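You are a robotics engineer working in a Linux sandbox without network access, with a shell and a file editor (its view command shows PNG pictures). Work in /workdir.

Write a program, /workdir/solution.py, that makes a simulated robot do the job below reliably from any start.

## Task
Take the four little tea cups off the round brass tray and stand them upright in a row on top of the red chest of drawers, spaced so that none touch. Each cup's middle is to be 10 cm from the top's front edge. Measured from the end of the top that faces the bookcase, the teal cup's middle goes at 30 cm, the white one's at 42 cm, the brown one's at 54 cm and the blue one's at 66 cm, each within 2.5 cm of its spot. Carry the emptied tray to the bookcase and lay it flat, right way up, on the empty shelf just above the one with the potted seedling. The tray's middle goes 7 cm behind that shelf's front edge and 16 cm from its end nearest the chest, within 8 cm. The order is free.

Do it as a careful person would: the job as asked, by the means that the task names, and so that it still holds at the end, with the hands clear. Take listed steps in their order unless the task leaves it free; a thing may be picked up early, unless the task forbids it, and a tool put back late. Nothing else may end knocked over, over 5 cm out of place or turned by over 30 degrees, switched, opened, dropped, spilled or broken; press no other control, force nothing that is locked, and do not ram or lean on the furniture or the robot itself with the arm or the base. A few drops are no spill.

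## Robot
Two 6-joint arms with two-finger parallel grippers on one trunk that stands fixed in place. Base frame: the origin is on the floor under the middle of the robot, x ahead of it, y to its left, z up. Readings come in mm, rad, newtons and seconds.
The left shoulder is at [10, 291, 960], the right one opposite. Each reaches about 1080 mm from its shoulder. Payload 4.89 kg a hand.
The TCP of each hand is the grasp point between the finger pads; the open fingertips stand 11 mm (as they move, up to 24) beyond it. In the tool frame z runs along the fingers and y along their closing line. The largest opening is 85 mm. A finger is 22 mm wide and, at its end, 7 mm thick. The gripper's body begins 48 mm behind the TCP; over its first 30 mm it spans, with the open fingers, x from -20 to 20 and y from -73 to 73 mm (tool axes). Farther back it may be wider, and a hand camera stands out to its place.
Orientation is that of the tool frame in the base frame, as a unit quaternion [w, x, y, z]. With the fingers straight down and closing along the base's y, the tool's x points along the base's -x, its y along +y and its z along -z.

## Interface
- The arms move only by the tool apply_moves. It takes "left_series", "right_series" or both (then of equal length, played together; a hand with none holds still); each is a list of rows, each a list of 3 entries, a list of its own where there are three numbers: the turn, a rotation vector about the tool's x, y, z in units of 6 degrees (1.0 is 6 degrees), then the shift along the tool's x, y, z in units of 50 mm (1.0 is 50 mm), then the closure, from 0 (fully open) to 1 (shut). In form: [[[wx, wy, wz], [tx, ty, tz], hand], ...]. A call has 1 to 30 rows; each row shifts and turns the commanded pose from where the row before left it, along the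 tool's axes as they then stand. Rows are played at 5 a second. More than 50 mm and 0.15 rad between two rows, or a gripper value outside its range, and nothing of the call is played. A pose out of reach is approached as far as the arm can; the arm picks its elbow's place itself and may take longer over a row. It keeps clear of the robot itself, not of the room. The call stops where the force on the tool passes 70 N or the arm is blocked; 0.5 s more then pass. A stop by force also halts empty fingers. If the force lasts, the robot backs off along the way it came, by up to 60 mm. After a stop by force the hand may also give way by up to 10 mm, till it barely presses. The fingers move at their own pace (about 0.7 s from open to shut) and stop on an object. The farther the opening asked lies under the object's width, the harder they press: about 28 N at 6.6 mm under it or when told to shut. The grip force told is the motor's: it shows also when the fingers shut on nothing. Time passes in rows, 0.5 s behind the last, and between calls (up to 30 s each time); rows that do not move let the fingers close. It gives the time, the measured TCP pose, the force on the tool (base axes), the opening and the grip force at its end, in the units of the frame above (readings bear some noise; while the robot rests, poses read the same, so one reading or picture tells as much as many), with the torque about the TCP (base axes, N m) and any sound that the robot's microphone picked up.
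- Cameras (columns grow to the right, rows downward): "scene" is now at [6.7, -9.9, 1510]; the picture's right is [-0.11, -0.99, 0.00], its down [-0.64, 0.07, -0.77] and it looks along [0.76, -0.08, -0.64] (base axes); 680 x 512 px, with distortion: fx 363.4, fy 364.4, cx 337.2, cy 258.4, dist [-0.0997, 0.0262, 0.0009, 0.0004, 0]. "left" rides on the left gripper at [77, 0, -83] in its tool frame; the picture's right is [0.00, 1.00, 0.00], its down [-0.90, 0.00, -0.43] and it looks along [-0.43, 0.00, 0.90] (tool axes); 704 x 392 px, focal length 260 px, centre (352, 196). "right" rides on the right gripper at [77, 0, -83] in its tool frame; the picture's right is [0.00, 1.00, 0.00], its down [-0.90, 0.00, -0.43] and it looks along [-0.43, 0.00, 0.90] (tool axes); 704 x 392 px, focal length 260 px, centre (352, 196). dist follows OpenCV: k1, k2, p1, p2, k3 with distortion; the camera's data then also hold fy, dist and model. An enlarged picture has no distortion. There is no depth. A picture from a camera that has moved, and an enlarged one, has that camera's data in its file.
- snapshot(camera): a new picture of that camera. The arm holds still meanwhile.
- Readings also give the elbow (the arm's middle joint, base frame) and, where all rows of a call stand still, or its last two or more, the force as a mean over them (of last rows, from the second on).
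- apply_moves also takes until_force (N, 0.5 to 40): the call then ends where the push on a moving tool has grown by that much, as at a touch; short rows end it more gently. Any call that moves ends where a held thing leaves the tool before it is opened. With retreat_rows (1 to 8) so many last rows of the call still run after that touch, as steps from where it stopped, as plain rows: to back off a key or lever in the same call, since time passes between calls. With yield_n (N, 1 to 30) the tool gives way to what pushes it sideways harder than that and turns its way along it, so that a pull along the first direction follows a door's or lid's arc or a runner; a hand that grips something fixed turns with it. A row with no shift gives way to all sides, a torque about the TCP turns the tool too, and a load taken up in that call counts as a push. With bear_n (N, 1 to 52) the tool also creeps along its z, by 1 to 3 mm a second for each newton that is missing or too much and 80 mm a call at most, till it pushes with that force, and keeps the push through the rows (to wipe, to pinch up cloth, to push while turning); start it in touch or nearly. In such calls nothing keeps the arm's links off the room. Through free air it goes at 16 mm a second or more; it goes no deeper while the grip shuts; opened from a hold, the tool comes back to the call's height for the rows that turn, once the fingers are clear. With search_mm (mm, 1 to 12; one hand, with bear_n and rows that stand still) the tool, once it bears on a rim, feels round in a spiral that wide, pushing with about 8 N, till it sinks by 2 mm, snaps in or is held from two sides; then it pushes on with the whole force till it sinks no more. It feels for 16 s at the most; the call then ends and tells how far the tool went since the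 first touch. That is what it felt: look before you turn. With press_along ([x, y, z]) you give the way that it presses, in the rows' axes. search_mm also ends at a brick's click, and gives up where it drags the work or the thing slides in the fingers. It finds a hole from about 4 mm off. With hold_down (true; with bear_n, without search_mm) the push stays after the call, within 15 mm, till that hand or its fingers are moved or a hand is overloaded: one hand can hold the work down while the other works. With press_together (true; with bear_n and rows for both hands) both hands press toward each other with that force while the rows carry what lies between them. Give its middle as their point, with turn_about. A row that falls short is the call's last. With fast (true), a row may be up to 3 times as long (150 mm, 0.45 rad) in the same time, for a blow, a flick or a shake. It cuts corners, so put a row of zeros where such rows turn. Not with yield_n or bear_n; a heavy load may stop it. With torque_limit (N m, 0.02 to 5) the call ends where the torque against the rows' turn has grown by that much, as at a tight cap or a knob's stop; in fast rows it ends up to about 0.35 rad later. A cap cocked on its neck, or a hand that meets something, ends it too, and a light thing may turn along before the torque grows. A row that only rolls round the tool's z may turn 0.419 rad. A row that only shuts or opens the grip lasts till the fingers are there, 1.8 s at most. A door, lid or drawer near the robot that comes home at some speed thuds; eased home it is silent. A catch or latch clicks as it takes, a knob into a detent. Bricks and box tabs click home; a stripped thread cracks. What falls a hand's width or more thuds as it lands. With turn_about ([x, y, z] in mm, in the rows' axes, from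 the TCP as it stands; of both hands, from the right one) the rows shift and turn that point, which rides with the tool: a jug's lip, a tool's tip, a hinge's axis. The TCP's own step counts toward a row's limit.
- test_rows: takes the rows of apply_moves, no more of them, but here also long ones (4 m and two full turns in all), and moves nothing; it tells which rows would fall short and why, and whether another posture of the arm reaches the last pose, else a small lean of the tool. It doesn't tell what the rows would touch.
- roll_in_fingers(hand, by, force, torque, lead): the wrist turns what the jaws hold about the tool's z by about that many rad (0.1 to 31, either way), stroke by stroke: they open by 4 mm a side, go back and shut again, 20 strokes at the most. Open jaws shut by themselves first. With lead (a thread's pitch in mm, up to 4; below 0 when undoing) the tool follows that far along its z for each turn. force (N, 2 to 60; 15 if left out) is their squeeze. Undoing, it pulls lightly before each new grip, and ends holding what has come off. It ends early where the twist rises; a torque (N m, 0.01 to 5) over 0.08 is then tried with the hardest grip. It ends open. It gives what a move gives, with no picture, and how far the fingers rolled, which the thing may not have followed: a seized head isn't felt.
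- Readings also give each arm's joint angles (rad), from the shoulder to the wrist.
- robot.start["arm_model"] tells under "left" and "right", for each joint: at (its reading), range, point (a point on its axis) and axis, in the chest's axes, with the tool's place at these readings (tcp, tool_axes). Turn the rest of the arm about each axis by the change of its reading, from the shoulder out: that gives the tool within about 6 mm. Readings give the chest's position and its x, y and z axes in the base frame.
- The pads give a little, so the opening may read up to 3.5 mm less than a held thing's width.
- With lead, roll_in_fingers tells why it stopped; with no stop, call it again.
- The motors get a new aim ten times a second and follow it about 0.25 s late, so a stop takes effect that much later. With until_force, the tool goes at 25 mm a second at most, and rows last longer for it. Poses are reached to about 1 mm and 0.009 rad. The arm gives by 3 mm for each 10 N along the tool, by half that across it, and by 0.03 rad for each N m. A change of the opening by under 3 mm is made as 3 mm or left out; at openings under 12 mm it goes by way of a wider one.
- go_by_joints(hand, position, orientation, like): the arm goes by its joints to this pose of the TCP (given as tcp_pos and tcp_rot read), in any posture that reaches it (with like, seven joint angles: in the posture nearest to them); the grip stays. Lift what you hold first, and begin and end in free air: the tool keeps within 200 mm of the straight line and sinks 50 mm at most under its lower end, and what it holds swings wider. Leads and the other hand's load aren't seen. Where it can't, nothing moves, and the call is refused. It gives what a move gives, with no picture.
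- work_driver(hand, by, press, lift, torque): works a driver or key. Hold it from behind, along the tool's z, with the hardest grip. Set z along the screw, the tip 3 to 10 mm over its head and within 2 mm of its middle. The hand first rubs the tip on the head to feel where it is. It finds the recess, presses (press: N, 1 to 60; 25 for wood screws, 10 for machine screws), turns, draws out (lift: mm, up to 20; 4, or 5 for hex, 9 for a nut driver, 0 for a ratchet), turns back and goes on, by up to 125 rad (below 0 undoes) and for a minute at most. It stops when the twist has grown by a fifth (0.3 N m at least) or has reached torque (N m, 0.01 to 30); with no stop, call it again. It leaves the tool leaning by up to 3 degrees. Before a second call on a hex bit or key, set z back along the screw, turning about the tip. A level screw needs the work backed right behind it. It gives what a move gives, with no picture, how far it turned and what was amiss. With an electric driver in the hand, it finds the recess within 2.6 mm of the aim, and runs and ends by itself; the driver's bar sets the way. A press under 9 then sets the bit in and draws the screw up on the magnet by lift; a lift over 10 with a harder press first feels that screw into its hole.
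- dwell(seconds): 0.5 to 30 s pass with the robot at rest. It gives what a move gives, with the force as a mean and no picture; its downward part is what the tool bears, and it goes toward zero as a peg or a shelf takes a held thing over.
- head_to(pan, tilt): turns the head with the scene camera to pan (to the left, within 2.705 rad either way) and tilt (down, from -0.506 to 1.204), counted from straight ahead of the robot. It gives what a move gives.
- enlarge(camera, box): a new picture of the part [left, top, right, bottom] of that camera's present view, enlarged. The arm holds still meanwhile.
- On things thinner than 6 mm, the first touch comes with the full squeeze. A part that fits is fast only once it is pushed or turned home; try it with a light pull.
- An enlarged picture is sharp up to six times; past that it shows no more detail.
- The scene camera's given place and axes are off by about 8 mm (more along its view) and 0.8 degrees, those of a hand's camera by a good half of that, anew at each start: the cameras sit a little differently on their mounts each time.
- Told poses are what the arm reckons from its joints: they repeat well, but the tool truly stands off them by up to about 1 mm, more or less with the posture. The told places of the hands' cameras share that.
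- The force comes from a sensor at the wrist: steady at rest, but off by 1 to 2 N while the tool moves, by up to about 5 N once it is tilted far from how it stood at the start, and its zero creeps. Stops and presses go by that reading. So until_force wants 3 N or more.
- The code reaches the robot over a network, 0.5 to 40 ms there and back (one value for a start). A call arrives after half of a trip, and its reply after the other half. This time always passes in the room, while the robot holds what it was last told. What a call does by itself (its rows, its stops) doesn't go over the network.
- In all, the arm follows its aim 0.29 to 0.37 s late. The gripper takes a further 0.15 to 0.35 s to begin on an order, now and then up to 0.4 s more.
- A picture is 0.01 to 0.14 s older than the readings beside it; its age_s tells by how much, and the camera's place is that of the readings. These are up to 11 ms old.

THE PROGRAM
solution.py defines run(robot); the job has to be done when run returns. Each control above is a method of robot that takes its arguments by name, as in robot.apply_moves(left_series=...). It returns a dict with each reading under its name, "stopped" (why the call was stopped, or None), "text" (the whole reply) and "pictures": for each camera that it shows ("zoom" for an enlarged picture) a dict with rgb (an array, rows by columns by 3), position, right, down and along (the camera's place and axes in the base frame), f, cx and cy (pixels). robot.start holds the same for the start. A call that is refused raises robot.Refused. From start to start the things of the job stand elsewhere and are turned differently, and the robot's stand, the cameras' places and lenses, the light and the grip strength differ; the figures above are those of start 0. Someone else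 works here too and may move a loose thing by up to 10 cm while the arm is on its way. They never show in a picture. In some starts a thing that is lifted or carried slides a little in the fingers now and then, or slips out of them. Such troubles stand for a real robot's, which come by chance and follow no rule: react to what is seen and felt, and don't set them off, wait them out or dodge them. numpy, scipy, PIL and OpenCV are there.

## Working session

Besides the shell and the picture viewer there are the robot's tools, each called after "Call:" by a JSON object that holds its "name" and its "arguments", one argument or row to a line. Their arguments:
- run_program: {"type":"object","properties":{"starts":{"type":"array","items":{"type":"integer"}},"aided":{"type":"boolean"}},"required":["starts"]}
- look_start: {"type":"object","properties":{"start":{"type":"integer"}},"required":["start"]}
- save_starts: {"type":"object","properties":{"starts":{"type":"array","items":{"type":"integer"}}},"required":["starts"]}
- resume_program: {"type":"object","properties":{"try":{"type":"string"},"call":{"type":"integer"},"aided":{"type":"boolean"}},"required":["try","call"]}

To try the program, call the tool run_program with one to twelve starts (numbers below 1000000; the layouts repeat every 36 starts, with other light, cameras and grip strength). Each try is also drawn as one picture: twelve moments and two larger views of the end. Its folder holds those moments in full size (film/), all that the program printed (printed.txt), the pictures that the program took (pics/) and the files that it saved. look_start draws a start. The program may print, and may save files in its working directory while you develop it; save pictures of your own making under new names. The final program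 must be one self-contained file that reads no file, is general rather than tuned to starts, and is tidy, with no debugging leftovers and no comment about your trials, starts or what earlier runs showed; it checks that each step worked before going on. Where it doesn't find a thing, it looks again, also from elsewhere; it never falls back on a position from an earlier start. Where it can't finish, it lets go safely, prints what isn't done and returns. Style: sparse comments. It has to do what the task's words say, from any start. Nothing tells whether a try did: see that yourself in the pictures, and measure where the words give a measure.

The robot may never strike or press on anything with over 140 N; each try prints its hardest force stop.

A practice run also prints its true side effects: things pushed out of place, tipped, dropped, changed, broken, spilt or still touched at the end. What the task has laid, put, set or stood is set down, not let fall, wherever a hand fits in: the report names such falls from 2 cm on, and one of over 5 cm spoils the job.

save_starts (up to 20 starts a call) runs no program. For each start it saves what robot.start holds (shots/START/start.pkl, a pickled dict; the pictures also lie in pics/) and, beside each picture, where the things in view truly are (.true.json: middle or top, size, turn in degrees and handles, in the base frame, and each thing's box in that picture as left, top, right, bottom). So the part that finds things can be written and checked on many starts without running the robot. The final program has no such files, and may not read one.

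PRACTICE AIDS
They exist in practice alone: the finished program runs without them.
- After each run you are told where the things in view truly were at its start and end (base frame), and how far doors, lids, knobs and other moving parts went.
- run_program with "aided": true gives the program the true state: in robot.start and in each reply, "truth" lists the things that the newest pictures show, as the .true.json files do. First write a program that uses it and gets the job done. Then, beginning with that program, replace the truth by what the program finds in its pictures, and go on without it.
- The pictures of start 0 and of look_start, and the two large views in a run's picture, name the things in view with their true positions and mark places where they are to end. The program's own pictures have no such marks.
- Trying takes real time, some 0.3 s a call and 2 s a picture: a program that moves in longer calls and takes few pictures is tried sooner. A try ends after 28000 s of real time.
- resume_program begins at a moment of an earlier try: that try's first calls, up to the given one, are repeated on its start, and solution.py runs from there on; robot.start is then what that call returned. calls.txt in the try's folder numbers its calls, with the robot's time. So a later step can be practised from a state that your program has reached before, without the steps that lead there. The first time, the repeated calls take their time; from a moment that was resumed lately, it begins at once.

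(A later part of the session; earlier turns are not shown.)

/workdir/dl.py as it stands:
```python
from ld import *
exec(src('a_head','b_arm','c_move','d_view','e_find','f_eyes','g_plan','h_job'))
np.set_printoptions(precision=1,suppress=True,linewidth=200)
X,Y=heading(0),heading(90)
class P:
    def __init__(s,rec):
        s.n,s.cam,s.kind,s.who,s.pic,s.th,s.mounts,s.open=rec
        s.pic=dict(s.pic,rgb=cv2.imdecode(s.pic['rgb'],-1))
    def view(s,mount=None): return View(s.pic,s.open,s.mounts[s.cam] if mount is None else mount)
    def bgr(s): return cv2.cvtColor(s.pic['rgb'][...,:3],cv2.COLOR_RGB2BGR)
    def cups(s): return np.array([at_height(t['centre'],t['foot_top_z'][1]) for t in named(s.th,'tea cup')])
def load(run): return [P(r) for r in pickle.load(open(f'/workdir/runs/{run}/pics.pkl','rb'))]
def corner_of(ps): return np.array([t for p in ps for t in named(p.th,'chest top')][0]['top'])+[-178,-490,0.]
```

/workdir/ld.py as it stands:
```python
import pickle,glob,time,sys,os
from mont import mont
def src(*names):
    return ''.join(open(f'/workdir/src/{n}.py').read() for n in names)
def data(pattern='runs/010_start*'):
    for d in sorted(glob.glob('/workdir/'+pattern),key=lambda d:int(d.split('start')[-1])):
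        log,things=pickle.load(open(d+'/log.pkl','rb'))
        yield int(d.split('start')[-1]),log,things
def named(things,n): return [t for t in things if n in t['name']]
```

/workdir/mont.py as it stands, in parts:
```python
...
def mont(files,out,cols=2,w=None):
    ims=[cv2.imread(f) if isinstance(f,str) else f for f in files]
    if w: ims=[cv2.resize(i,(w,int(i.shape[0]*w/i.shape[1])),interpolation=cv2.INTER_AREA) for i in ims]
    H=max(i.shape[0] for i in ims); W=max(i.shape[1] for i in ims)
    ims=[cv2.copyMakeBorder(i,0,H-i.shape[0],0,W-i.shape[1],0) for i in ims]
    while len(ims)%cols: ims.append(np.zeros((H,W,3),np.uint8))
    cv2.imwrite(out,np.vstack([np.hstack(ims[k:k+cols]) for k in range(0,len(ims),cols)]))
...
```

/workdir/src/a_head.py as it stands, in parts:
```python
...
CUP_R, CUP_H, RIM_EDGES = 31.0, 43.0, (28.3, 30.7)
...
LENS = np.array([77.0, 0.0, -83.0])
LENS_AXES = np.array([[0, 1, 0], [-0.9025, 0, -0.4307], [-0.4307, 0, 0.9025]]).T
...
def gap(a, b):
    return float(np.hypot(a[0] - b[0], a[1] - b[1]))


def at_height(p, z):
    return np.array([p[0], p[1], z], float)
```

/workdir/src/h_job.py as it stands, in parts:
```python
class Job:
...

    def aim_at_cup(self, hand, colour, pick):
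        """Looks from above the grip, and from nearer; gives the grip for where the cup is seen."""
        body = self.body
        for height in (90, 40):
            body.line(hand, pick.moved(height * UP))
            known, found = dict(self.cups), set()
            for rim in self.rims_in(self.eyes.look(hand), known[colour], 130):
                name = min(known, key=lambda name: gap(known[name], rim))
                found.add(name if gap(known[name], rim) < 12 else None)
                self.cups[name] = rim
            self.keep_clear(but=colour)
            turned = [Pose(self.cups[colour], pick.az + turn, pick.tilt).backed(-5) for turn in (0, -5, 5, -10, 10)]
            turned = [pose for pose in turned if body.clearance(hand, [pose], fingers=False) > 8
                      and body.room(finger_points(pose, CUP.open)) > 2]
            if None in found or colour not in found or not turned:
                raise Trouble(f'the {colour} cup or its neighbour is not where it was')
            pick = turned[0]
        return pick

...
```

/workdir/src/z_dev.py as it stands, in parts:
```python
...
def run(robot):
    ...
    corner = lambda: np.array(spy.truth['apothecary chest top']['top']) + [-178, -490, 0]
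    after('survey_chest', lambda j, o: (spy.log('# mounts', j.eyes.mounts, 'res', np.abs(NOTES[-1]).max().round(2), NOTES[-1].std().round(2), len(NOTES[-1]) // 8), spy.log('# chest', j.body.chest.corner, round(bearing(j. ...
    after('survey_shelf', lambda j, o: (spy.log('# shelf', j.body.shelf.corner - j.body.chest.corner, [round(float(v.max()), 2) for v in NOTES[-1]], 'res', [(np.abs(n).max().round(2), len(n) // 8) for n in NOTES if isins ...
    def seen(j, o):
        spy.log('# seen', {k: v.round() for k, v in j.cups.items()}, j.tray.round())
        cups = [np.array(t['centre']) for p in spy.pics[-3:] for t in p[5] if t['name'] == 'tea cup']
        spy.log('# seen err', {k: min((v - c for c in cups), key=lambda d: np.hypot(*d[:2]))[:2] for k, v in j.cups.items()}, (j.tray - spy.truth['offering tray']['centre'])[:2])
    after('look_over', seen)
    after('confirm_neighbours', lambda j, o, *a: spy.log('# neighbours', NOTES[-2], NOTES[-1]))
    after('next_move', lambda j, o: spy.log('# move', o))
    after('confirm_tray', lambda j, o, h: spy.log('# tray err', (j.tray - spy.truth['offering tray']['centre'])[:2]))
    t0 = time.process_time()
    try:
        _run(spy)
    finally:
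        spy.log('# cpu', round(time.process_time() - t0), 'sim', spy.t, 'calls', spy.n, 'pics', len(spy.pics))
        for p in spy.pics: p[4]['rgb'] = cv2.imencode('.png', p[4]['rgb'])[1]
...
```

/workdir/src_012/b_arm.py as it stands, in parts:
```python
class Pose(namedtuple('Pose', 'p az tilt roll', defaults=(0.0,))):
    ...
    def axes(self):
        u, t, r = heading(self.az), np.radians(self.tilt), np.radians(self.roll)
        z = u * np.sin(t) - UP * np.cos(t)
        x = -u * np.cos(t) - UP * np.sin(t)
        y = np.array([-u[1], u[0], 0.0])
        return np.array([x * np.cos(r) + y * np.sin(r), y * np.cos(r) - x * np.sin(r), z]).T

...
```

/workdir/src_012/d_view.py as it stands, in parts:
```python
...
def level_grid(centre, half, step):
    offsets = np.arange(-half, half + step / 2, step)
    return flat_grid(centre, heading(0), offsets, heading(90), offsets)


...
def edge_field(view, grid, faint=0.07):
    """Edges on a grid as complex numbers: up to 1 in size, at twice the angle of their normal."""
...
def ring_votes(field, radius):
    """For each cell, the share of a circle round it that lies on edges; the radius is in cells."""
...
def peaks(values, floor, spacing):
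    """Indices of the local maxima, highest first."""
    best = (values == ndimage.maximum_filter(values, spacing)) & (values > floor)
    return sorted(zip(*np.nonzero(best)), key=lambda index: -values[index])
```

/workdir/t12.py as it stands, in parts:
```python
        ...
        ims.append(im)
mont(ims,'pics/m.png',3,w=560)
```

Call:
{"name": "run_program", "arguments": {
  "starts": [17,18,19,20,21,23,24,25,26,27,28,29],
  "aided": true
}}

```text
start 17: the program ran to its end; ended at 330 s after 207 calls; force stops 0; side effects: none; picture: runs/013_start17/film.png
truly, at the start (base frame, mm): tea cup middle [646.0, -76.0, 976.0], turned 90.0 degrees; apothecary chest top top [817.0, 250.0, 950.0], turned -90.0 degrees; tea cup middle [655.0, -150.0, 976.0], turned 90.0 degrees; tea cup middle [730.0, -55.0, 976.0], turned 90.0 degrees; tea cup middle [740.0, -140.0, 976.0], turned 90.0 degrees; offering tray middle [707.0, -120.0, 959.0], turned 90.0 degrees; bookcase fourth shelf top [842.0, -690.0, 1140.0], turned -90.0 degrees
truly, at the end (base frame, mm): tea cup middle [734.0, 418.0, 971.0], turned 88.0 degrees; apothecary chest top top [817.0, 250.0, 950.0], turned -90.0 degrees; tea cup middle [733.0, 299.0, 971.0], turned 91.0 degrees; tea cup middle [736.0, 178.0, 971.0], turned 82.0 degrees; tea cup middle [733.0, 56.0, 971.0], turned 107.0 degrees; offering tray middle [780.0, -472.0, 1149.0], turned 78.0 degrees; apothecary chest polish drawer middle [767.0, 368.0, 847.0], slid to 0.0 (shut 0.0, open 230.0)
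truly, parts that move: apothecary chest polish drawer slides from 0 (shut) to 230 (open) mm: 0 at the start, 0 to 0 on the way, 0 at the end; apothecary chest odds drawer slides from 0 (shut) to 230 (open) mm: 0 at the start, 0 to 0 on the way, 0 at the end; apothecary chest gifts drawer slides from 0 (shut) to 230 (open) mm: 0 at the start, 0 to 0 on the way, 0 at the end; apothecary chest keys drawer slides from 0 (shut) to 230 (open) mm: 0 at the start, 0 to 0 on the way, 0 at the end; apothecary chest tickets drawer slides from 0 (shut) to 230 (open) mm: 0 at the start, 0 to 0 on the way, 0 at the end; apothecary chest letters drawer slides from 0 (shut) to 230 (open) mm: 0 at the start, 0 to 0 on the way, 0 at the end; apothecary chest resins drawer slides from 0 (shut) to 230 (open) mm: 0 at the start, 0 to 0 on the way, 0 at the end; apothecary chest incense drawer slides from 0 (shut) to 230 (open) mm: 0 at the start, 0 to 0 on the way, 0 at the end
Trying again, as the blue cup or its neighbour is not where it was.
Done.

start 18: the program ran to its end; ended at 342 s after 209 calls; force stops 0; side effects: none; picture: runs/013_start18/film.png
truly, at the start (base frame, mm): tea cup middle [596.0, -76.0, 976.0], turned 90.0 degrees; apothecary chest top top [767.0, 250.0, 950.0], turned -90.0 degrees; tea cup middle [605.0, -150.0, 976.0], turned 90.0 degrees; tea cup middle [680.0, -55.0, 976.0], turned 90.0 degrees; tea cup middle [690.0, -140.0, 976.0], turned 90.0 degrees; offering tray middle [657.0, -120.0, 959.0], turned 90.0 degrees; bookcase fourth shelf top [792.0, -690.0, 1140.0], turned -90.0 degrees
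truly, at the end (base frame, mm): tea cup middle [689.0, 420.0, 971.0], turned 90.0 degrees; apothecary chest top top [767.0, 250.0, 950.0], turned -90.0 degrees; tea cup middle [687.0, 300.0, 971.0], turned 75.0 degrees; tea cup middle [688.0, 179.0, 971.0], turned 88.0 degrees; tea cup middle [687.0, 60.0, 971.0], turned 71.0 degrees; offering tray middle [723.0, -473.0, 1149.0], turned 77.0 degrees; apothecary chest polish drawer middle [717.0, 368.0, 847.0], slid to 0.0 (shut 0.0, open 230.0); brass water pot middle [675.0, 660.0, 1011.0], turned 90.0 degrees; apothecary chest letters drawer middle [716.0, 604.0, 847.0], slid to 0.0 (shut 0.0, open 230.0); book middle [765.0, -414.0, 910.0], turned 0.0 degrees; apothecary chest holders drawer middle [717.0, 368.0, 708.0], slid to 0.0 (shut 0.0, open 230.0); book middle [766.0, -495.0, 904.0], turned 0.0 degrees; book middle [769.0, -372.0, 920.0], turned 0.0 degrees
truly, parts that move: apothecary chest polish drawer slides from 0 (shut) to 230 (open) mm: 0 at the start, 0 to 0 on the way, 0 at the end; apothecary chest letters drawer slides from 0 (shut) to 230 (open) mm: 0 at the start, 0 to 0 on the way, 0 at the end; apothecary chest holders drawer slides from 0 (shut) to 230 (open) mm: 0 at the start, 0 to 0 on the way, 0 at the end; apothecary chest odds drawer slides from 0 (shut) to 230 (open) mm: 0 at the start, 0 to 0 on the way, 0 at the end; apothecary chest gifts drawer slides from 0 (shut) to 230 (open) mm: 0 at the start, 0 to 0 on the way, 0 at the end; apothecary chest keys drawer slides from 0 (shut) to 230 (open) mm: 0 at the start, 0 to 0 on the way, 0 at the end; apothecary chest tickets drawer slides from 0 (shut) to 230 (open) mm: 0 at the start, 0 to 0 on the way, 0 at the end; apothecary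 chest resins drawer slides from 0 (shut) to 230 (open) mm: 0 at the start, 0 to 0 on the way, 0 at the end
Done.

start 19: the program ran to its end; ended at 320 s after 194 calls; force stops 0; side effects: none; picture: runs/013_start19/film.png
truly, at the start (base frame, mm): tea cup middle [613.0, -238.0, 976.0], turned 166.0 degrees; apothecary chest top top [767.0, 200.0, 950.0], turned -90.0 degrees; tea cup middle [687.0, -248.0, 976.0], turned 166.0 degrees; tea cup middle [613.0, -152.0, 976.0], turned 166.0 degrees; tea cup middle [698.0, -163.0, 976.0], turned 166.0 degrees; offering tray middle [670.0, -190.0, 959.0], turned 166.0 degrees; bookcase fourth shelf top [792.0, -740.0, 1140.0], turned -90.0 degrees
truly, at the end (base frame, mm): tea cup middle [689.0, 371.0, 971.0], turned 162.0 degrees; apothecary chest top top [767.0, 200.0, 950.0], turned -90.0 degrees; tea cup middle [687.0, 248.0, 971.0], turned -153.0 degrees; tea cup middle [687.0, 130.0, 971.0], turned 165.0 degrees; tea cup middle [686.0, 9.0, 971.0], turned 119.0 degrees; offering tray middle [725.0, -524.0, 1149.0], turned 153.0 degrees; apothecary chest letters drawer middle [717.0, 554.0, 847.0], slid to 0.0 (shut 0.0, open 230.0); apothecary chest polish drawer middle [717.0, 318.0, 847.0], slid to 0.0 (shut 0.0, open 230.0); book middle [765.0, -464.0, 910.0], turned 0.0 degrees; book middle [769.0, -422.0, 920.0], turned 0.0 degrees; apothecary chest cones drawer middle [717.0, 554.0, 708.0], slid to 0.0 (shut 0.0, open 230.0); apothecary chest holders drawer middle [717.0, 318.0, 708.0], slid to 0.0 (shut 0.0, open 230.0); book middle [766.0, -545.0, 904.0], turned 0.0 degrees; book middle [776.0, -383.0, 901.0], turned 0.0 degrees
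truly, parts that move: apothecary chest letters drawer slides from 0 (shut) to 230 (open) mm: 0 at the start, 0 to 0 on the way, 0 at the end; apothecary chest polish drawer slides from 0 (shut) to 230 (open) mm: 0 at the start, 0 to 0 on the way, 0 at the end; apothecary chest cones drawer slides from 0 (shut) to 230 (open) mm: 0 at the start, 0 to 0 on the way, 0 at the end; apothecary chest holders drawer slides from 0 (shut) to 230 (open) mm: 0 at the start, 0 to 0 on the way, 0 at the end; apothecary chest odds drawer slides from 0 (shut) to 230 (open) mm: 0 at the start, 0 to 0 on the way, 0 at the end; apothecary chest gifts drawer slides from 0 (shut) to 230 (open) mm: 0 at the start, 0 to 0 on the way, 0 at the end; apothecary chest keys drawer slides from 0 (shut) to 230 (open) mm: 0 at the start, 0 to 0 on the way, 0 at the end; apothecary chest tickets drawer slides from 0 (shut) to 230 (open) mm: 0 at the start, 0 to 0 on the way, 0 at the end
Done.

start 20: the program ran to its end; ended at 352 s after 220 calls; force stops 0; side effects: none; picture: runs/013_start20/film.png
truly, at the start (base frame, mm): tea cup middle [766.0, -118.0, 976.0], turned -9.0 degrees; apothecary chest top top [817.0, 200.0, 950.0], turned -90.0 degrees; tea cup middle [692.0, -115.0, 976.0], turned -9.0 degrees; tea cup middle [774.0, -204.0, 976.0], turned -9.0 degrees; tea cup middle [688.0, -200.0, 976.0], turned -9.0 degrees; offering tray middle [713.0, -171.0, 959.0], turned -9.0 degrees
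truly, at the end (base frame, mm): tea cup middle [736.0, 367.0, 971.0], turned -9.0 degrees; apothecary chest top top [817.0, 200.0, 950.0], turned -90.0 degrees; tea cup middle [736.0, 247.0, 971.0], turned -9.0 degrees; tea cup middle [737.0, 127.0, 971.0], turned -9.0 degrees; tea cup middle [736.0, 8.0, 971.0], turned -11.0 degrees; offering tray middle [776.0, -520.0, 1149.0], turned -21.0 degrees
truly, parts that move: apothecary chest odds drawer slides from 0 (shut) to 230 (open) mm: 0 at the start, 0 to 0 on the way, 0 at the end; apothecary chest gifts drawer slides from 0 (shut) to 230 (open) mm: 0 at the start, 0 to 0 on the way, 0 at the end; apothecary chest keys drawer slides from 0 (shut) to 230 (open) mm: 0 at the start, 0 to 0 on the way, 0 at the end; apothecary chest tickets drawer slides from 0 (shut) to 230 (open) mm: 0 at the start, 0 to 0 on the way, 0 at the end; apothecary chest polish drawer slides from 0 (shut) to 230 (open) mm: 0 at the start, 0 to 0 on the way, 0 at the end; apothecary chest letters drawer slides from 0 (shut) to 230 (open) mm: 0 at the start, 0 to 0 on the way, 0 at the end; apothecary chest resins drawer slides from 0 (shut) to 230 (open) mm: 0 at the start, 0 to 0 on the way, 0 at the end; apothecary chest incense drawer slides from 0 (shut) to 230 (open) mm: 0 at the start, 0 to 0 on the way, 0 at the end
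Done.

start 21: the program ran to its end; ended at 324 s after 206 calls; force stops 0; side effects: none; picture: runs/013_start21/film.png
truly, at the start (base frame, mm): tea cup middle [695.0, -90.0, 976.0], turned 11.0 degrees; apothecary chest top top [767.0, 250.0, 950.0], turned -90.0 degrees; tea cup middle [624.0, -113.0, 976.0], turned 12.0 degrees; tea cup middle [733.0, -167.0, 976.0], turned 12.0 degrees; tea cup middle [651.0, -194.0, 976.0], turned 12.0 degrees; offering tray middle [664.0, -158.0, 959.0], turned 12.0 degrees; bookcase fourth shelf top [792.0, -690.0, 1140.0], turned -90.0 degrees
truly, at the end (base frame, mm): tea cup middle [689.0, 420.0, 971.0], turned 11.0 degrees; apothecary chest top top [767.0, 250.0, 950.0], turned -90.0 degrees; tea cup middle [688.0, 301.0, 971.0], turned 14.0 degrees; tea cup middle [688.0, 179.0, 971.0], turned 13.0 degrees; tea cup middle [689.0, 59.0, 971.0], turned 11.0 degrees; offering tray middle [725.0, -472.0, 1149.0], turned 0.0 degrees; apothecary chest polish drawer middle [717.0, 368.0, 847.0], slid to 0.0 (shut 0.0, open 230.0); apothecary chest letters drawer middle [717.0, 604.0, 847.0], slid to 0.0 (shut 0.0, open 230.0); book middle [764.0, -415.0, 910.0], turned 0.0 degrees; apothecary chest holders drawer middle [717.0, 368.0, 708.0], slid to 0.0 (shut 0.0, open 230.0); book middle [766.0, -495.0, 904.0], turned 0.0 degrees; book middle [768.0, -373.0, 920.0], turned 0.0 degrees
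truly, parts that move: apothecary chest polish drawer slides from 0 (shut) to 230 (open) mm: 0 at the start, 0 to 0 on the way, 0 at the end; apothecary chest letters drawer slides from 0 (shut) to 230 (open) mm: 0 at the start, 0 to 0 on the way, 0 at the end; apothecary chest holders drawer slides from 0 (shut) to 230 (open) mm: 0 at the start, 0 to 0 on the way, 0 at the end; apothecary chest odds drawer slides from 0 (shut) to 230 (open) mm: 0 at the start, 0 to 0 on the way, 0 at the end; apothecary chest gifts drawer slides from 0 (shut) to 230 (open) mm: 0 at the start, 0 to 0 on the way, 0 at the end; apothecary chest keys drawer slides from 0 (shut) to 230 (open) mm: 0 at the start, 0 to 0 on the way, 0 at the end; apothecary chest tickets drawer slides from 0 (shut) to 230 (open) mm: 0 at the start, 0 to 0 on the way, 0 at the end; apothecary chest cones drawer slides from 0 (shut) to 230 (open) mm: 0 at the start, 0 to 0 on the way, 0 at the end
Trying again, as the brown cup or its neighbour is not where it was.
Done.

start 23: the program ran to its end; ended at 107 s after 64 calls; force stops 0; side effects: none; picture: runs/013_start23/film.png
truly, at the start (base frame, mm): tea cup middle [694.0, -25.0, 976.0], turned 25.0 degrees; apothecary chest top top [767.0, 300.0, 950.0], turned -90.0 degrees; tea cup middle [631.0, -64.0, 976.0], turned 25.0 degrees; tea cup middle [749.0, -92.0, 976.0], turned 25.0 degrees; tea cup middle [676.0, -137.0, 976.0], turned 25.0 degrees; offering tray middle [680.0, -99.0, 959.0], turned 25.0 degrees; bookcase fourth shelf top [792.0, -640.0, 1140.0], turned -90.0 degrees
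truly, at the end (base frame, mm): tea cup middle [694.0, -25.0, 976.0], turned 25.0 degrees; apothecary chest top top [767.0, 300.0, 950.0], turned -90.0 degrees; tea cup middle [631.0, -64.0, 976.0], turned 25.0 degrees; tea cup middle [749.0, -92.0, 976.0], turned 25.0 degrees; tea cup middle [676.0, -137.0, 976.0], turned 25.0 degrees; offering tray middle [680.0, -99.0, 959.0], turned 25.0 degrees; bookcase fourth shelf top [792.0, -640.0, 1140.0], turned -90.0 degrees; apothecary chest polish drawer middle [717.0, 418.0, 847.0], slid to 0.0 (shut 0.0, open 230.0); book middle [763.0, -567.0, 923.0], turned 0.0 degrees; book middle [766.0, -445.0, 904.0], turned 0.0 degrees; book middle [768.0, -528.0, 896.0], turned 0.0 degrees; book middle [764.0, -364.0, 910.0], turned 0.0 degrees; book middle [779.0, -484.0, 896.0], turned 0.0 degrees; book middle [778.0, -603.0, 922.0], turned 0.0 degrees; book middle [785.0, -407.0, 915.0], turned 0.0 degrees; apothecary chest holders drawer middle [717.0, 418.0, 708.0], slid to 0.0 (shut 0.0, open 230.0)
truly, parts that move: apothecary chest polish drawer slides from 0 (shut) to 230 (open) mm: 0 at the start, 0 to 0 on the way, 0 at the end; apothecary chest holders drawer slides from 0 (shut) to 230 (open) mm: 0 at the start, 0 to 0 on the way, 0 at the end; apothecary chest letters drawer slides from 0 (shut) to 230 (open) mm: 0 at the start, 0 to 0 on the way, 0 at the end; apothecary chest odds drawer slides from 0 (shut) to 230 (open) mm: 0 at the start, 0 to 0 on the way, 0 at the end; apothecary chest gifts drawer slides from 0 (shut) to 230 (open) mm: 0 at the start, 0 to 0 on the way, 0 at the end; apothecary chest keys drawer slides from 0 (shut) to 230 (open) mm: 0 at the start, 0 to 0 on the way, 0 at the end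; apothecary chest tickets drawer slides from 0 (shut) to 230 (open) mm: 0 at the start, 0 to 0 on the way, 0 at the end
Trying again, as the right hand did not get to [ 330. -440.  900.]: the arm fell short.
Trying again, as the right hand did not get to [ 330. -440.  900.]: the arm fell short.
Trying again, as the right hand did not get to [ 330. -440.  900.]: the arm fell short.
Trying again, as the right hand did not get to [ 330. -440.  900.]: the arm fell short.
Stopped, as the right hand did not get to [ 330. -440.  900.]: the arm fell short.
Not done: the teal cup is not on its spot; the white cup is not on its spot; the brown cup is not on its spot; the blue cup is not on its spot; the tray is not on its shelf

start 24: the program ran to its end; ended at 342 s after 210 calls; force stops 0; side effects: none; picture: runs/013_start24/film.png
truly, at the start (base frame, mm): tea cup middle [596.0, -76.0, 976.0], turned 90.0 degrees; apothecary chest top top [767.0, 250.0, 950.0], turned -90.0 degrees; tea cup middle [605.0, -150.0, 976.0], turned 90.0 degrees; tea cup middle [680.0, -55.0, 976.0], turned 90.0 degrees; tea cup middle [690.0, -140.0, 976.0], turned 90.0 degrees; offering tray middle [657.0, -120.0, 959.0], turned 90.0 degrees
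truly, at the end (base frame, mm): tea cup middle [683.0, 418.0, 971.0], turned 90.0 degrees; apothecary chest top top [767.0, 250.0, 950.0], turned -90.0 degrees; tea cup middle [682.0, 301.0, 971.0], turned 80.0 degrees; tea cup middle [682.0, 180.0, 971.0], turned 89.0 degrees; tea cup middle [681.0, 59.0, 971.0], turned 71.0 degrees; offering tray middle [728.0, -472.0, 1149.0], turned 79.0 degrees; apothecary chest polish drawer middle [717.0, 368.0, 847.0], slid to 0.0 (shut 0.0, open 230.0); apothecary chest letters drawer middle [717.0, 604.0, 847.0], slid to 0.0 (shut 0.0, open 230.0); book middle [764.0, -415.0, 910.0], turned 0.0 degrees; apothecary chest holders drawer middle [717.0, 368.0, 708.0], slid to 0.0 (shut 0.0, open 230.0); book middle [768.0, -373.0, 920.0], turned 0.0 degrees
truly, parts that move: apothecary chest polish drawer slides from 0 (shut) to 230 (open) mm: 0 at the start, 0 to 0 on the way, 0 at the end; apothecary chest letters drawer slides from 0 (shut) to 230 (open) mm: 0 at the start, 0 to 0 on the way, 0 at the end; apothecary chest holders drawer slides from 0 (shut) to 230 (open) mm: 0 at the start, 0 to 0 on the way, 0 at the end; apothecary chest odds drawer slides from 0 (shut) to 230 (open) mm: 0 at the start, 0 to 0 on the way, 0 at the end; apothecary chest gifts drawer slides from 0 (shut) to 230 (open) mm: 0 at the start, 0 to 0 on the way, 0 at the end; apothecary chest keys drawer slides from 0 (shut) to 230 (open) mm: 0 at the start, 0 to 0 on the way, 0 at the end; apothecary chest tickets drawer slides from 0 (shut) to 230 (open) mm: 0 at the start, 0 to 0 on the way, 0 at the end; apothecary chest resins drawer slides from 0 (shut) to 230 (open) mm: 0 at the start, 0 to 0 on the way, 0 at the end
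Done.

start 25: the program ran to its end; ended at 320 s after 193 calls; force stops 0; side effects: none; picture: runs/013_start25/film.png
truly, at the start (base frame, mm): tea cup middle [725.0, -80.0, 976.0], turned -10.0 degrees; apothecary chest top top [767.0, 250.0, 950.0], turned -90.0 degrees; tea cup middle [651.0, -76.0, 976.0], turned -10.0 degrees; tea cup middle [732.0, -166.0, 976.0], turned -10.0 degrees; tea cup middle [647.0, -162.0, 976.0], turned -10.0 degrees; offering tray middle [672.0, -133.0, 959.0], turned -10.0 degrees; bookcase fourth shelf top [792.0, -690.0, 1140.0], turned -90.0 degrees
truly, at the end (base frame, mm): tea cup middle [688.0, 416.0, 971.0], turned -9.0 degrees; apothecary chest top top [767.0, 250.0, 950.0], turned -90.0 degrees; tea cup middle [688.0, 297.0, 971.0], turned -20.0 degrees; tea cup middle [688.0, 177.0, 971.0], turned -14.0 degrees; tea cup middle [688.0, 58.0, 971.0], turned -10.0 degrees; offering tray middle [729.0, -471.0, 1149.0], turned -21.0 degrees; apothecary chest polish drawer middle [717.0, 368.0, 847.0], slid to 0.0 (shut 0.0, open 230.0); apothecary chest letters drawer middle [716.0, 604.0, 847.0], slid to 0.0 (shut 0.0, open 230.0); book middle [765.0, -414.0, 910.0], turned 0.0 degrees; apothecary chest holders drawer middle [717.0, 368.0, 708.0], slid to 0.0 (shut 0.0, open 230.0); book middle [766.0, -495.0, 904.0], turned 0.0 degrees; book middle [769.0, -372.0, 920.0], turned 0.0 degrees
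truly, parts that move: apothecary chest polish drawer slides from 0 (shut) to 230 (open) mm: 0 at the start, 0 to 0 on the way, 0 at the end; apothecary chest letters drawer slides from 0 (shut) to 230 (open) mm: 0 at the start, 0 to 0 on the way, 0 at the end; apothecary chest holders drawer slides from 0 (shut) to 230 (open) mm: 0 at the start, 0 to 0 on the way, 0 at the end; apothecary chest odds drawer slides from 0 (shut) to 230 (open) mm: 0 at the start, 0 to 0 on the way, 0 at the end; apothecary chest gifts drawer slides from 0 (shut) to 230 (open) mm: 0 at the start, 0 to 0 on the way, 0 at the end; apothecary chest keys drawer slides from 0 (shut) to 230 (open) mm: 0 at the start, 0 to 0 on the way, 0 at the end; apothecary chest tickets drawer slides from 0 (shut) to 230 (open) mm: 0 at the start, 0 to 0 on the way, 0 at the end; apothecary chest incense drawer slides from 0 (shut) to 230 (open) mm: 0 at the start, 0 to 0 on the way, 0 at the end
Done.

start 26: the program ran to its end; ended at 366 s after 228 calls; force stops 0; side effects: none; picture: runs/013_start26/film.png
truly, at the start (base frame, mm): tea cup middle [646.0, -76.0, 976.0], turned 90.0 degrees; apothecary chest top top [817.0, 250.0, 950.0], turned -90.0 degrees; tea cup middle [655.0, -150.0, 976.0], turned 90.0 degrees; tea cup middle [730.0, -55.0, 976.0], turned 90.0 degrees; tea cup middle [740.0, -140.0, 976.0], turned 90.0 degrees; offering tray middle [707.0, -120.0, 959.0], turned 90.0 degrees; bookcase fourth shelf top [842.0, -690.0, 1140.0], turned -90.0 degrees
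truly, at the end (base frame, mm): tea cup middle [731.0, 418.0, 971.0], turned 95.0 degrees; apothecary chest top top [817.0, 250.0, 950.0], turned -90.0 degrees; tea cup middle [731.0, 301.0, 971.0], turned 80.0 degrees; tea cup middle [732.0, 179.0, 971.0], turned 81.0 degrees; tea cup middle [735.0, 59.0, 971.0], turned 101.0 degrees; offering tray middle [774.0, -474.0, 1149.0], turned 80.0 degrees; apothecary chest polish drawer middle [767.0, 368.0, 847.0], slid to 0.0 (shut 0.0, open 230.0)
truly, parts that move: apothecary chest polish drawer slides from 0 (shut) to 230 (open) mm: 0 at the start, 0 to 0 on the way, 0 at the end; apothecary chest odds drawer slides from 0 (shut) to 230 (open) mm: 0 at the start, 0 to 0 on the way, 0 at the end; apothecary chest gifts drawer slides from 0 (shut) to 230 (open) mm: 0 at the start, 0 to 0 on the way, 0 at the end; apothecary chest keys drawer slides from 0 (shut) to 230 (open) mm: 0 at the start, 0 to 0 on the way, 0 at the end; apothecary chest tickets drawer slides from 0 (shut) to 230 (open) mm: 0 at the start, 0 to 0 on the way, 0 at the end; apothecary chest letters drawer slides from 0 (shut) to 230 (open) mm: 0 at the start, 0 to 0 on the way, 0 at the end; apothecary chest resins drawer slides from 0 (shut) to 230 (open) mm: 0 at the start, 0 to 0 on the way, 0 at the end; apothecary chest incense drawer slides from 0 (shut) to 230 (open) mm: 0 at the start, 0 to 0 on the way, 0 at the end
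Trying again, as the load slid out of the fingers.
Trying again, as the load met something (stopped in row 9 (left hand): the force on the tool changed by as much as was asked; the commanded pose now lies on the row's line, as far along as the tool got).
Done.

start 27: the program ran to its end; ended at 337 s after 200 calls; force stops 0; side effects: none; picture: runs/013_start27/film.png
truly, at the start (base frame, mm): tea cup middle [735.0, -103.0, 976.0], turned -94.0 degrees; apothecary chest top top [767.0, 300.0, 950.0], turned -90.0 degrees; tea cup middle [731.0, -29.0, 976.0], turned -93.0 degrees; tea cup middle [651.0, -120.0, 976.0], turned -93.0 degrees; tea cup middle [646.0, -34.0, 976.0], turned -93.0 degrees; offering tray middle [677.0, -56.0, 959.0], turned -93.0 degrees; bookcase fourth shelf top [792.0, -640.0, 1140.0], turned -90.0 degrees
truly, at the end (base frame, mm): tea cup middle [682.0, 470.0, 971.0], turned -94.0 degrees; apothecary chest top top [767.0, 300.0, 950.0], turned -90.0 degrees; tea cup middle [684.0, 343.0, 971.0], turned -104.0 degrees; tea cup middle [685.0, 228.0, 971.0], turned -95.0 degrees; tea cup middle [685.0, 103.0, 971.0], turned -93.0 degrees; offering tray middle [724.0, -470.0, 1149.0], turned -106.0 degrees; apothecary chest polish drawer middle [717.0, 418.0, 847.0], slid to 0.0 (shut 0.0, open 230.0); apothecary chest holders drawer middle [717.0, 418.0, 708.0], slid to 0.0 (shut 0.0, open 230.0); book middle [766.0, -445.0, 904.0], turned 0.0 degrees; book middle [764.0, -365.0, 910.0], turned 0.0 degrees; apothecary chest letters drawer middle [717.0, 654.0, 847.0], slid to 0.0 (shut 0.0, open 230.0); book middle [768.0, -528.0, 896.0], turned 0.0 degrees
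truly, parts that move: apothecary chest polish drawer slides from 0 (shut) to 230 (open) mm: 0 at the start, 0 to 0 on the way, 0 at the end; apothecary chest holders drawer slides from 0 (shut) to 230 (open) mm: 0 at the start, 0 to 0 on the way, 0 at the end; apothecary chest letters drawer slides from 0 (shut) to 230 (open) mm: 0 at the start, 0 to 0 on the way, 0 at the end; apothecary chest odds drawer slides from 0 (shut) to 230 (open) mm: 0 at the start, 0 to 0 on the way, 0 at the end; apothecary chest gifts drawer slides from 0 (shut) to 230 (open) mm: 0 at the start, 0 to 0 on the way, 0 at the end; apothecary chest keys drawer slides from 0 (shut) to 230 (open) mm: 0 at the start, 0 to 0 on the way, 0 at the end; apothecary chest tickets drawer slides from 0 (shut) to 230 (open) mm: 0 at the start, 0 to 0 on the way, 0 at the end; apothecary chest incense drawer slides from 0 (shut) to 230 (open) mm: 0 at the start, 0 to 0 on the way, 0 at the end
Trying again, as the brown cup or its neighbour is not where it was.
Done.

start 28: the program ran to its end; ended at 297 s after 194 calls; force stops 0; side effects: none; picture: runs/013_start28/film.png
truly, at the start (base frame, mm): tea cup middle [687.0, -140.0, 976.0], turned -174.0 degrees; apothecary chest top top [817.0, 300.0, 950.0], turned -90.0 degrees; tea cup middle [760.0, -124.0, 976.0], turned -174.0 degrees; tea cup middle [657.0, -60.0, 976.0], turned -174.0 degrees; tea cup middle [740.0, -40.0, 976.0], turned -174.0 degrees; offering tray middle [724.0, -75.0, 959.0], turned -174.0 degrees; bookcase fourth shelf top [842.0, -640.0, 1140.0], turned -90.0 degrees
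truly, at the end (base frame, mm): tea cup middle [733.0, 469.0, 971.0], turned -176.0 degrees; apothecary chest top top [817.0, 300.0, 950.0], turned -90.0 degrees; tea cup middle [732.0, 350.0, 971.0], turned -174.0 degrees; tea cup middle [733.0, 229.0, 971.0], turned -175.0 degrees; tea cup middle [733.0, 108.0, 971.0], turned -174.0 degrees; offering tray middle [774.0, -421.0, 1149.0], turned 173.0 degrees; apothecary chest polish drawer middle [767.0, 418.0, 847.0], slid to 0.0 (shut 0.0, open 230.0)
truly, parts that move: apothecary chest polish drawer slides from 0 (shut) to 230 (open) mm: 0 at the start, 0 to 0 on the way, 0 at the end; apothecary chest odds drawer slides from 0 (shut) to 230 (open) mm: 0 at the start, 0 to 0 on the way, 0 at the end; apothecary chest gifts drawer slides from 0 (shut) to 230 (open) mm: 0 at the start, 0 to 0 on the way, 0 at the end; apothecary chest keys drawer slides from 0 (shut) to 230 (open) mm: 0 at the start, 0 to 0 on the way, 0 at the end; apothecary chest tickets drawer slides from 0 (shut) to 230 (open) mm: 0 at the start, 0 to 0 on the way, 0 at the end; apothecary chest letters drawer slides from 0 (shut) to 230 (open) mm: 0 at the start, 0 to 0 on the way, 0 at the end; apothecary chest resins drawer slides from 0 (shut) to 230 (open) mm: 0 at the start, 0 to 0 on the way, 0 at the end; apothecary chest holders drawer slides from 0 (shut) to 230 (open) mm: 0 at the start, 0 to 0 on the way, 0 at the end
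Done.

start 29: the program ran to its end; ended at 220 s after 140 calls; force stops 0; side effects: none; picture: runs/013_start29/film.png
truly, at the start (base frame, mm): tea cup middle [670.0, -116.0, 976.0], turned 74.0 degrees; apothecary chest top top [817.0, 200.0, 950.0], turned -90.0 degrees; tea cup middle [659.0, -189.0, 976.0], turned 74.0 degrees; tea cup middle [757.0, -118.0, 976.0], turned 74.0 degrees; tea cup middle [743.0, -203.0, 976.0], turned 74.0 degrees; offering tray middle [717.0, -175.0, 959.0], turned 74.0 degrees; bookcase fourth shelf top [842.0, -740.0, 1140.0], turned -90.0 degrees
truly, at the end (base frame, mm): tea cup middle [739.0, 367.0, 971.0], turned 73.0 degrees; apothecary chest top top [817.0, 200.0, 950.0], turned -90.0 degrees; tea cup middle [659.0, -189.0, 976.0], turned 74.0 degrees; tea cup middle [757.0, -118.0, 976.0], turned 74.0 degrees; tea cup middle [743.0, -203.0, 976.0], turned 74.0 degrees; offering tray middle [717.0, -175.0, 959.0], turned 74.0 degrees; apothecary chest odds drawer middle [767.0, -154.0, 847.0], slid to 0.0 (shut 0.0, open 230.0); apothecary chest gifts drawer middle [767.0, 82.0, 847.0], slid to 0.0 (shut 0.0, open 230.0); book middle [826.0, -383.0, 901.0], turned 0.0 degrees; book middle [819.0, -422.0, 920.0], turned 0.0 degrees; apothecary chest keys drawer middle [767.0, -154.0, 708.0], slid to 0.0 (shut 0.0, open 230.0); book middle [815.0, -464.0, 910.0], turned 0.0 degrees; apothecary chest tickets drawer middle [767.0, 82.0, 708.0], slid to 0.0 (shut 0.0, open 230.0); book middle [835.0, -507.0, 915.0], turned 0.0 degrees
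truly, parts that move: apothecary chest odds drawer slides from 0 (shut) to 230 (open) mm: 0 at the start, 0 to 0 on the way, 0 at the end; apothecary chest gifts drawer slides from 0 (shut) to 230 (open) mm: 0 at the start, 0 to 0 on the way, 0 at the end; apothecary chest keys drawer slides from 0 (shut) to 230 (open) mm: 0 at the start, 0 to 0 on the way, 0 at the end; apothecary chest tickets drawer slides from 0 (shut) to 230 (open) mm: 0 at the start, 0 to 0 on the way, 0 at the end; apothecary chest polish drawer slides from 0 (shut) to 230 (open) mm: 0 at the start, 0 to 0 on the way, 0 at the end; apothecary chest letters drawer slides from 0 (shut) to 230 (open) mm: 0 at the start, 0 to 0 on the way, 0 at the end; apothecary chest resins drawer slides from 0 (shut) to 230 (open) mm: 0 at the start, 0 to 0 on the way, 0 at the end
Trying again, as the white cup or its neighbour is not where it was.
Trying again, as the white cup or its neighbour is not where it was.
Trying again, as the white cup or its neighbour is not where it was.
Trying again, as the white cup or its neighbour is not where it was.
Stopped, as the white cup or its neighbour is not where it was.
Not done: the teal cup is not on its spot; the white cup is not on its spot; the brown cup is not on its spot; the tray is not on its shelf
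```

```bash
cd /workdir && for s in 17 18 19 20 21 23 24 25 26 27 28 29; do echo "== $s"; grep -E '^# (chest err|shelf|neigh)' runs/013_start$s/dev.txt | sed 's/np.float64//g; s/# neighbours/N/' | tr '\n' ' ' | cut -c1-400; echo; done; tail -22 runs/013_start23/dev.txt | cut -c1-330
```

```text
== 17
# chest err [-4.4  0.1  0.3] # shelf [ 84.  -72.  183.5] [0.75, 0.61] res [((0.94), 6), ((0.3), 6)] # shelf err [ 1.6 -1.9 -6.2] N [] [] N [999] [4] N [999] [1] N [999] [2] 

== 18
# chest err [-1.6  0.4 -0.7] # shelf [ 74.9 -72.1 189.8] [0.77, 0.63] res [((0.3), 6), ((0.51), 6)] # shelf err [-4.6 -1.6 -0.8] N [] [] N [] [] N [2, 238] [1] N [999] [1] 

== 19
# chest err [-3.   1.  -0.6] # shelf [ 77.8 -72.2 190.4] [0.55, 0.63] res [((0.31), 6), ((0.46), 6)] # shelf err [-3.2 -1.2 -0.1] N [] [] N [999] [1] N [] [] N [999, 999] [3, 1] 

== 20
# chest err [-1.6 -2.9  0.5] # shelf [ 78.2 -65.8 190.1] [0.57, 0.5] res [((0.33), 6), ((0.33), 6)] # shelf err [-1.3  1.4  0.6] N [] [] N [999] [3] N [999] [1] N [] [] N [999, 999] [1, 239] 

== 21
# chest err [-1.5 -0.  -0.2] # shelf [ 77.8 -70.2 187.7] [0.73, 0.52] res [((0.28), 6), ((0.32), 6)] # shelf err [-1.6 -0.2 -2.5] N [] [] N [999] [1] N [] [] N [3, 241] [2] 

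== 23
# chest err [ 0.6 -1.  -1. ] # shelf [ 66.2 -69.8 191.6] [0.54, 0.48] res [((0.49), 6), ((0.54), 6)] # shelf err [-11.3  -0.9   0.6] 

== 24
# chest err [-6.9 -0.3 -0.5] # shelf [ 84.  -72.  189.7] [0.78, 0.62] res [((0.35), 6), ((0.36), 6)] # shelf err [-0.9 -2.3 -0.8] N [] [] N [] [] N [1, 237] [0] N [999] [0] 

== 25
# chest err [-1.2 -2.  -0.4] # shelf [ 77.8 -66.2 190.2] [0.59, 0.46] res [((0.39), 6), ((0.38), 6)] # shelf err [-1.4  1.9 -0.3] N [999, 999] [5, 4] N [] [] N [999] [0] N [2, 238] [0] 

== 26
# chest err [-3.7  0.2 -1.3] # shelf [ 78.3 -71.6 188.2] [0.76, 0.56] res [((0.58), 6), ((0.81), 6)] # shelf err [-3.4 -1.5 -3.1] N [] [] N [] [] N [] [] N [4, 235] [1] N [999] [1] 

== 27
# chest err [-8.7 -6.1 -1.3] # shelf [  83.7 -110.2  189.2] [0.72, 0.48] res [((0.42), 6), ((0.5), 6)] # shelf err [ -3.  -46.3  -2.2] N [] [] N [271, 9] [5] N [11] [] N [999] [2] 

== 28
# chest err [-5.1 -1.2 -0.2] # shelf [ 81.1 -69.9 188.5] [0.76, 0.56] res [((0.57), 6), ((0.83), 6)] # shelf err [-2.  -1.2 -1.7] N [] [] N [999] [0] N [] [] N [999, 999] [2, 0] 

== 29
# chest err [-0.2 -3.  -0.3] # shelf [ 75.  -66.  184.8] [0.56, 0.57] res [((0.24), 6), ((0.4), 6)] # shelf err [-3.2  1.  -5.6] N [] [] 

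45 77.2 right 28 ['calibrate', 'tour', 'travel'] [622.3, -84.4, 1138.4] F [-0.1, -0.8, -0.5] T [0.08, 0.01, 0.07] w 85.3 0.1  
46 77.2 snapshot right ['survey_shelf', 'calibrate', 'look'] [('cup', [694, -25, 976], 0), ('cup', [631, -64, 976], 0), ('cup', [749, -92, 976], 0), ('cup', [676, -137, 976], 0), ('ray', [680, -99, 959], 0)]
47 77.2 enlarge right ['survey_shelf', 'calibrate', 'enlarge'] [('cup', [694, -25, 976], 0), ('cup', [631, -64, 976], 0), ('cup', [749, -92, 976], 0), ('cup', [676, -137, 976], 0), ('ray', [680, -99, 959], 0)]
48 80.1 right 9 ['calibrate', 'tour', 'travel'] [663.9, -42.6, 1138.4] F [0.6, -0.7, 0.9] T [0.16, 0.11, -0.05] w 85.3 0.1  
49 80.1 snapshot right ['survey_shelf', 'calibrate', 'look'] [('cup', [694, -25, 976], 0), ('cup', [631, -64, 976], 0), ('cup', [749, -92, 976], 0), ('cup', [676, -137, 976], 0), ('ray', [680, -99, 959], 0)]
50 80.1 enlarge right ['survey_shelf', 'calibrate', 'enlarge'] [('cup', [694, -25, 976], 0), ('cup', [631, -64, 976], 0), ('cup', [749, -92, 976], 0), ('cup', [676, -137, 976], 0), ('ray', [680, -99, 959], 0)]
51 85.1 right 19 ['survey_shelf', 'park', 'travel'] [329.6, -440.8, 901.8] F [0.3, -0.1, 0.3] T [0.0, 0.03, 0.0] w 85.3 0.1  
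53 86.6 snapshot scene ['survey_shelf', 'look'] [('cup', [694, -25, 976], 0), ('cup', [631, -64, 976], 0), ('cup', [749, -92, 976], 0), ('cup', [676, -137, 976], 0), ('ray', [680, -99, 959], 0)]
54 90.0 right 13 ['survey_shelf', 'travel'] [531.1, -458.1, 1374.5] F [0.1, -0.6, -0.8] T [0.07, -0.02, 0.04] w 85.3 0.1  
55 90.0 snapshot right ['survey_shelf', 'look'] [('cup', [694, -25, 976], 0), ('cup', [631, -64, 976], 0), ('cup', [749, -92, 976], 0), ('cup', [676, -137, 976], 0), ('ray', [680, -99, 959], 0)]
56 92.3 right 8 ['survey_shelf', 'travel'] [473.1, -374.4, 1307.4] F [0.6, -1.3, 0.1] T [0.11, 0.11, 0.1] w 85.3 0.0  
57 92.3 snapshot right ['survey_shelf', 'look'] [('cup', [694, -25, 976], 0), ('cup', [631, -64, 976], 0), ('cup', [749, -92, 976], 0), ('cup', [676, -137, 976], 0), ('ray', [680, -99, 959], 0)]
58 98.5 right 25 ['survey_shelf', 'travel'] [433.7, -547.7, 1197.3] F [-1.7, -1.0, -0.2] T [-0.01, -0.03, 0.04] w 85.3 0.1  
59 98.5 snapshot right ['survey_shelf', 'look'] [('cup', [694, -25, 976], 0), ('cup', [631, -64, 976], 0), ('cup', [749, -92, 976], 0), ('cup', [676, -137, 976], 0), ('ray', [680, -99, 959], 0)]
# shelf [ 66.2 -69.8 191.6] [0.54, 0.48] res [(np.float64(0.49), 6), (np.float64(0.54), 6)]
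# shelf err [-11.3  -0.9   0.6]
60 103.3 right 16 ['look_over', 'park', 'travel'] [377.5, -488.7, 1036.8] F [-0.5, -0.7, -0.6] T [0.07, -0.05, 0.07] w 85.3 0.1  
61 104.2 right 7 ['look_over', 'park', 'travel'] [377.5, -488.7, 1036.9] F [-0.4, -0.8, -0.7] T [0.08, -0.06, 0.08] w 85.3 0.0  
62 105.1 right 6 ['look_over', 'park', 'travel'] [377.5, -488.7, 1036.9] F [-0.5, -0.9, -0.8] T [0.1, -0.07, 0.09] w 85.3 0.1  
63 105.9 right 5 ['look_over', 'park', 'travel'] [377.5, -488.7, 1036.9] F [-0.6, -0.5, -0.6] T [0.05, -0.07, 0.06] w 85.3 0.0  
64 106.8 right 4 ['look_over', 'park', 'travel'] [377.5, -488.7, 1036.9] F [-0.6, -0.7, -0.6] T [0.07, -0.06, 0.07] w 85.3 0.1  
# cpu 9 sim 106.8 calls 64 pics 32
```

```bash
cd /workdir && cat > t13.py <<'E'
from dl import *
# pictures taken while aiming at a cup: rims found against the truth
ims=[]
for run in sys.argv[1:]:
    ps=load(run)
    for p in ps:
        if 'aim_at_cup' not in p.who: continue
        v=p.view(); cups=p.cups()
        tcp=v.position-v.axes@LENS_AXES.T@LENS
        c=min(cups,key=lambda c:gap(c,tcp))
        grid=level_grid(at_height(c,996),130,1.0); votes=ring_votes(edge_field(v,grid)[0],np.mean(RIM_EDGES))
        pk=peaks(votes,0.35,55)
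        out=[(round(float(votes[k]),2),round(min(gap(grid[k],c) for c in cups))) for k in pk]
        own=[round(float(votes[k]),2) for k in pk if gap(grid[k],c)<12]
        bad=not own or own[0]<0.55 or any(a>0.47 and b>8 for a,b in out)
        if bad:
            print(run,p.n,own,out); ims.append(p.bgr())
if ims: mont(ims[:9],'pics/m.png',3,w=560)
E
python t13.py $(cd runs; ls -d 013_start* 012_start*)
```

```text
013_start27 109 [0.76] [(0.76, 6), (0.7, 9)]
013_start27 111 [0.37] [(0.53, 12), (0.37, 5)]
013_start29 95 [0.82] [(0.82, 3), (0.71, 1), (0.63, 2), (0.52, 55)]
013_start29 106 [0.83] [(0.83, 4), (0.7, 1), (0.62, 3), (0.51, 55)]
013_start29 117 [0.82] [(0.82, 4), (0.7, 2), (0.63, 3), (0.51, 55)]
013_start29 128 [0.83] [(0.83, 3), (0.71, 1), (0.63, 3), (0.52, 56)]
013_start29 139 [0.83] [(0.83, 3), (0.72, 1), (0.63, 3), (0.52, 55)]
```

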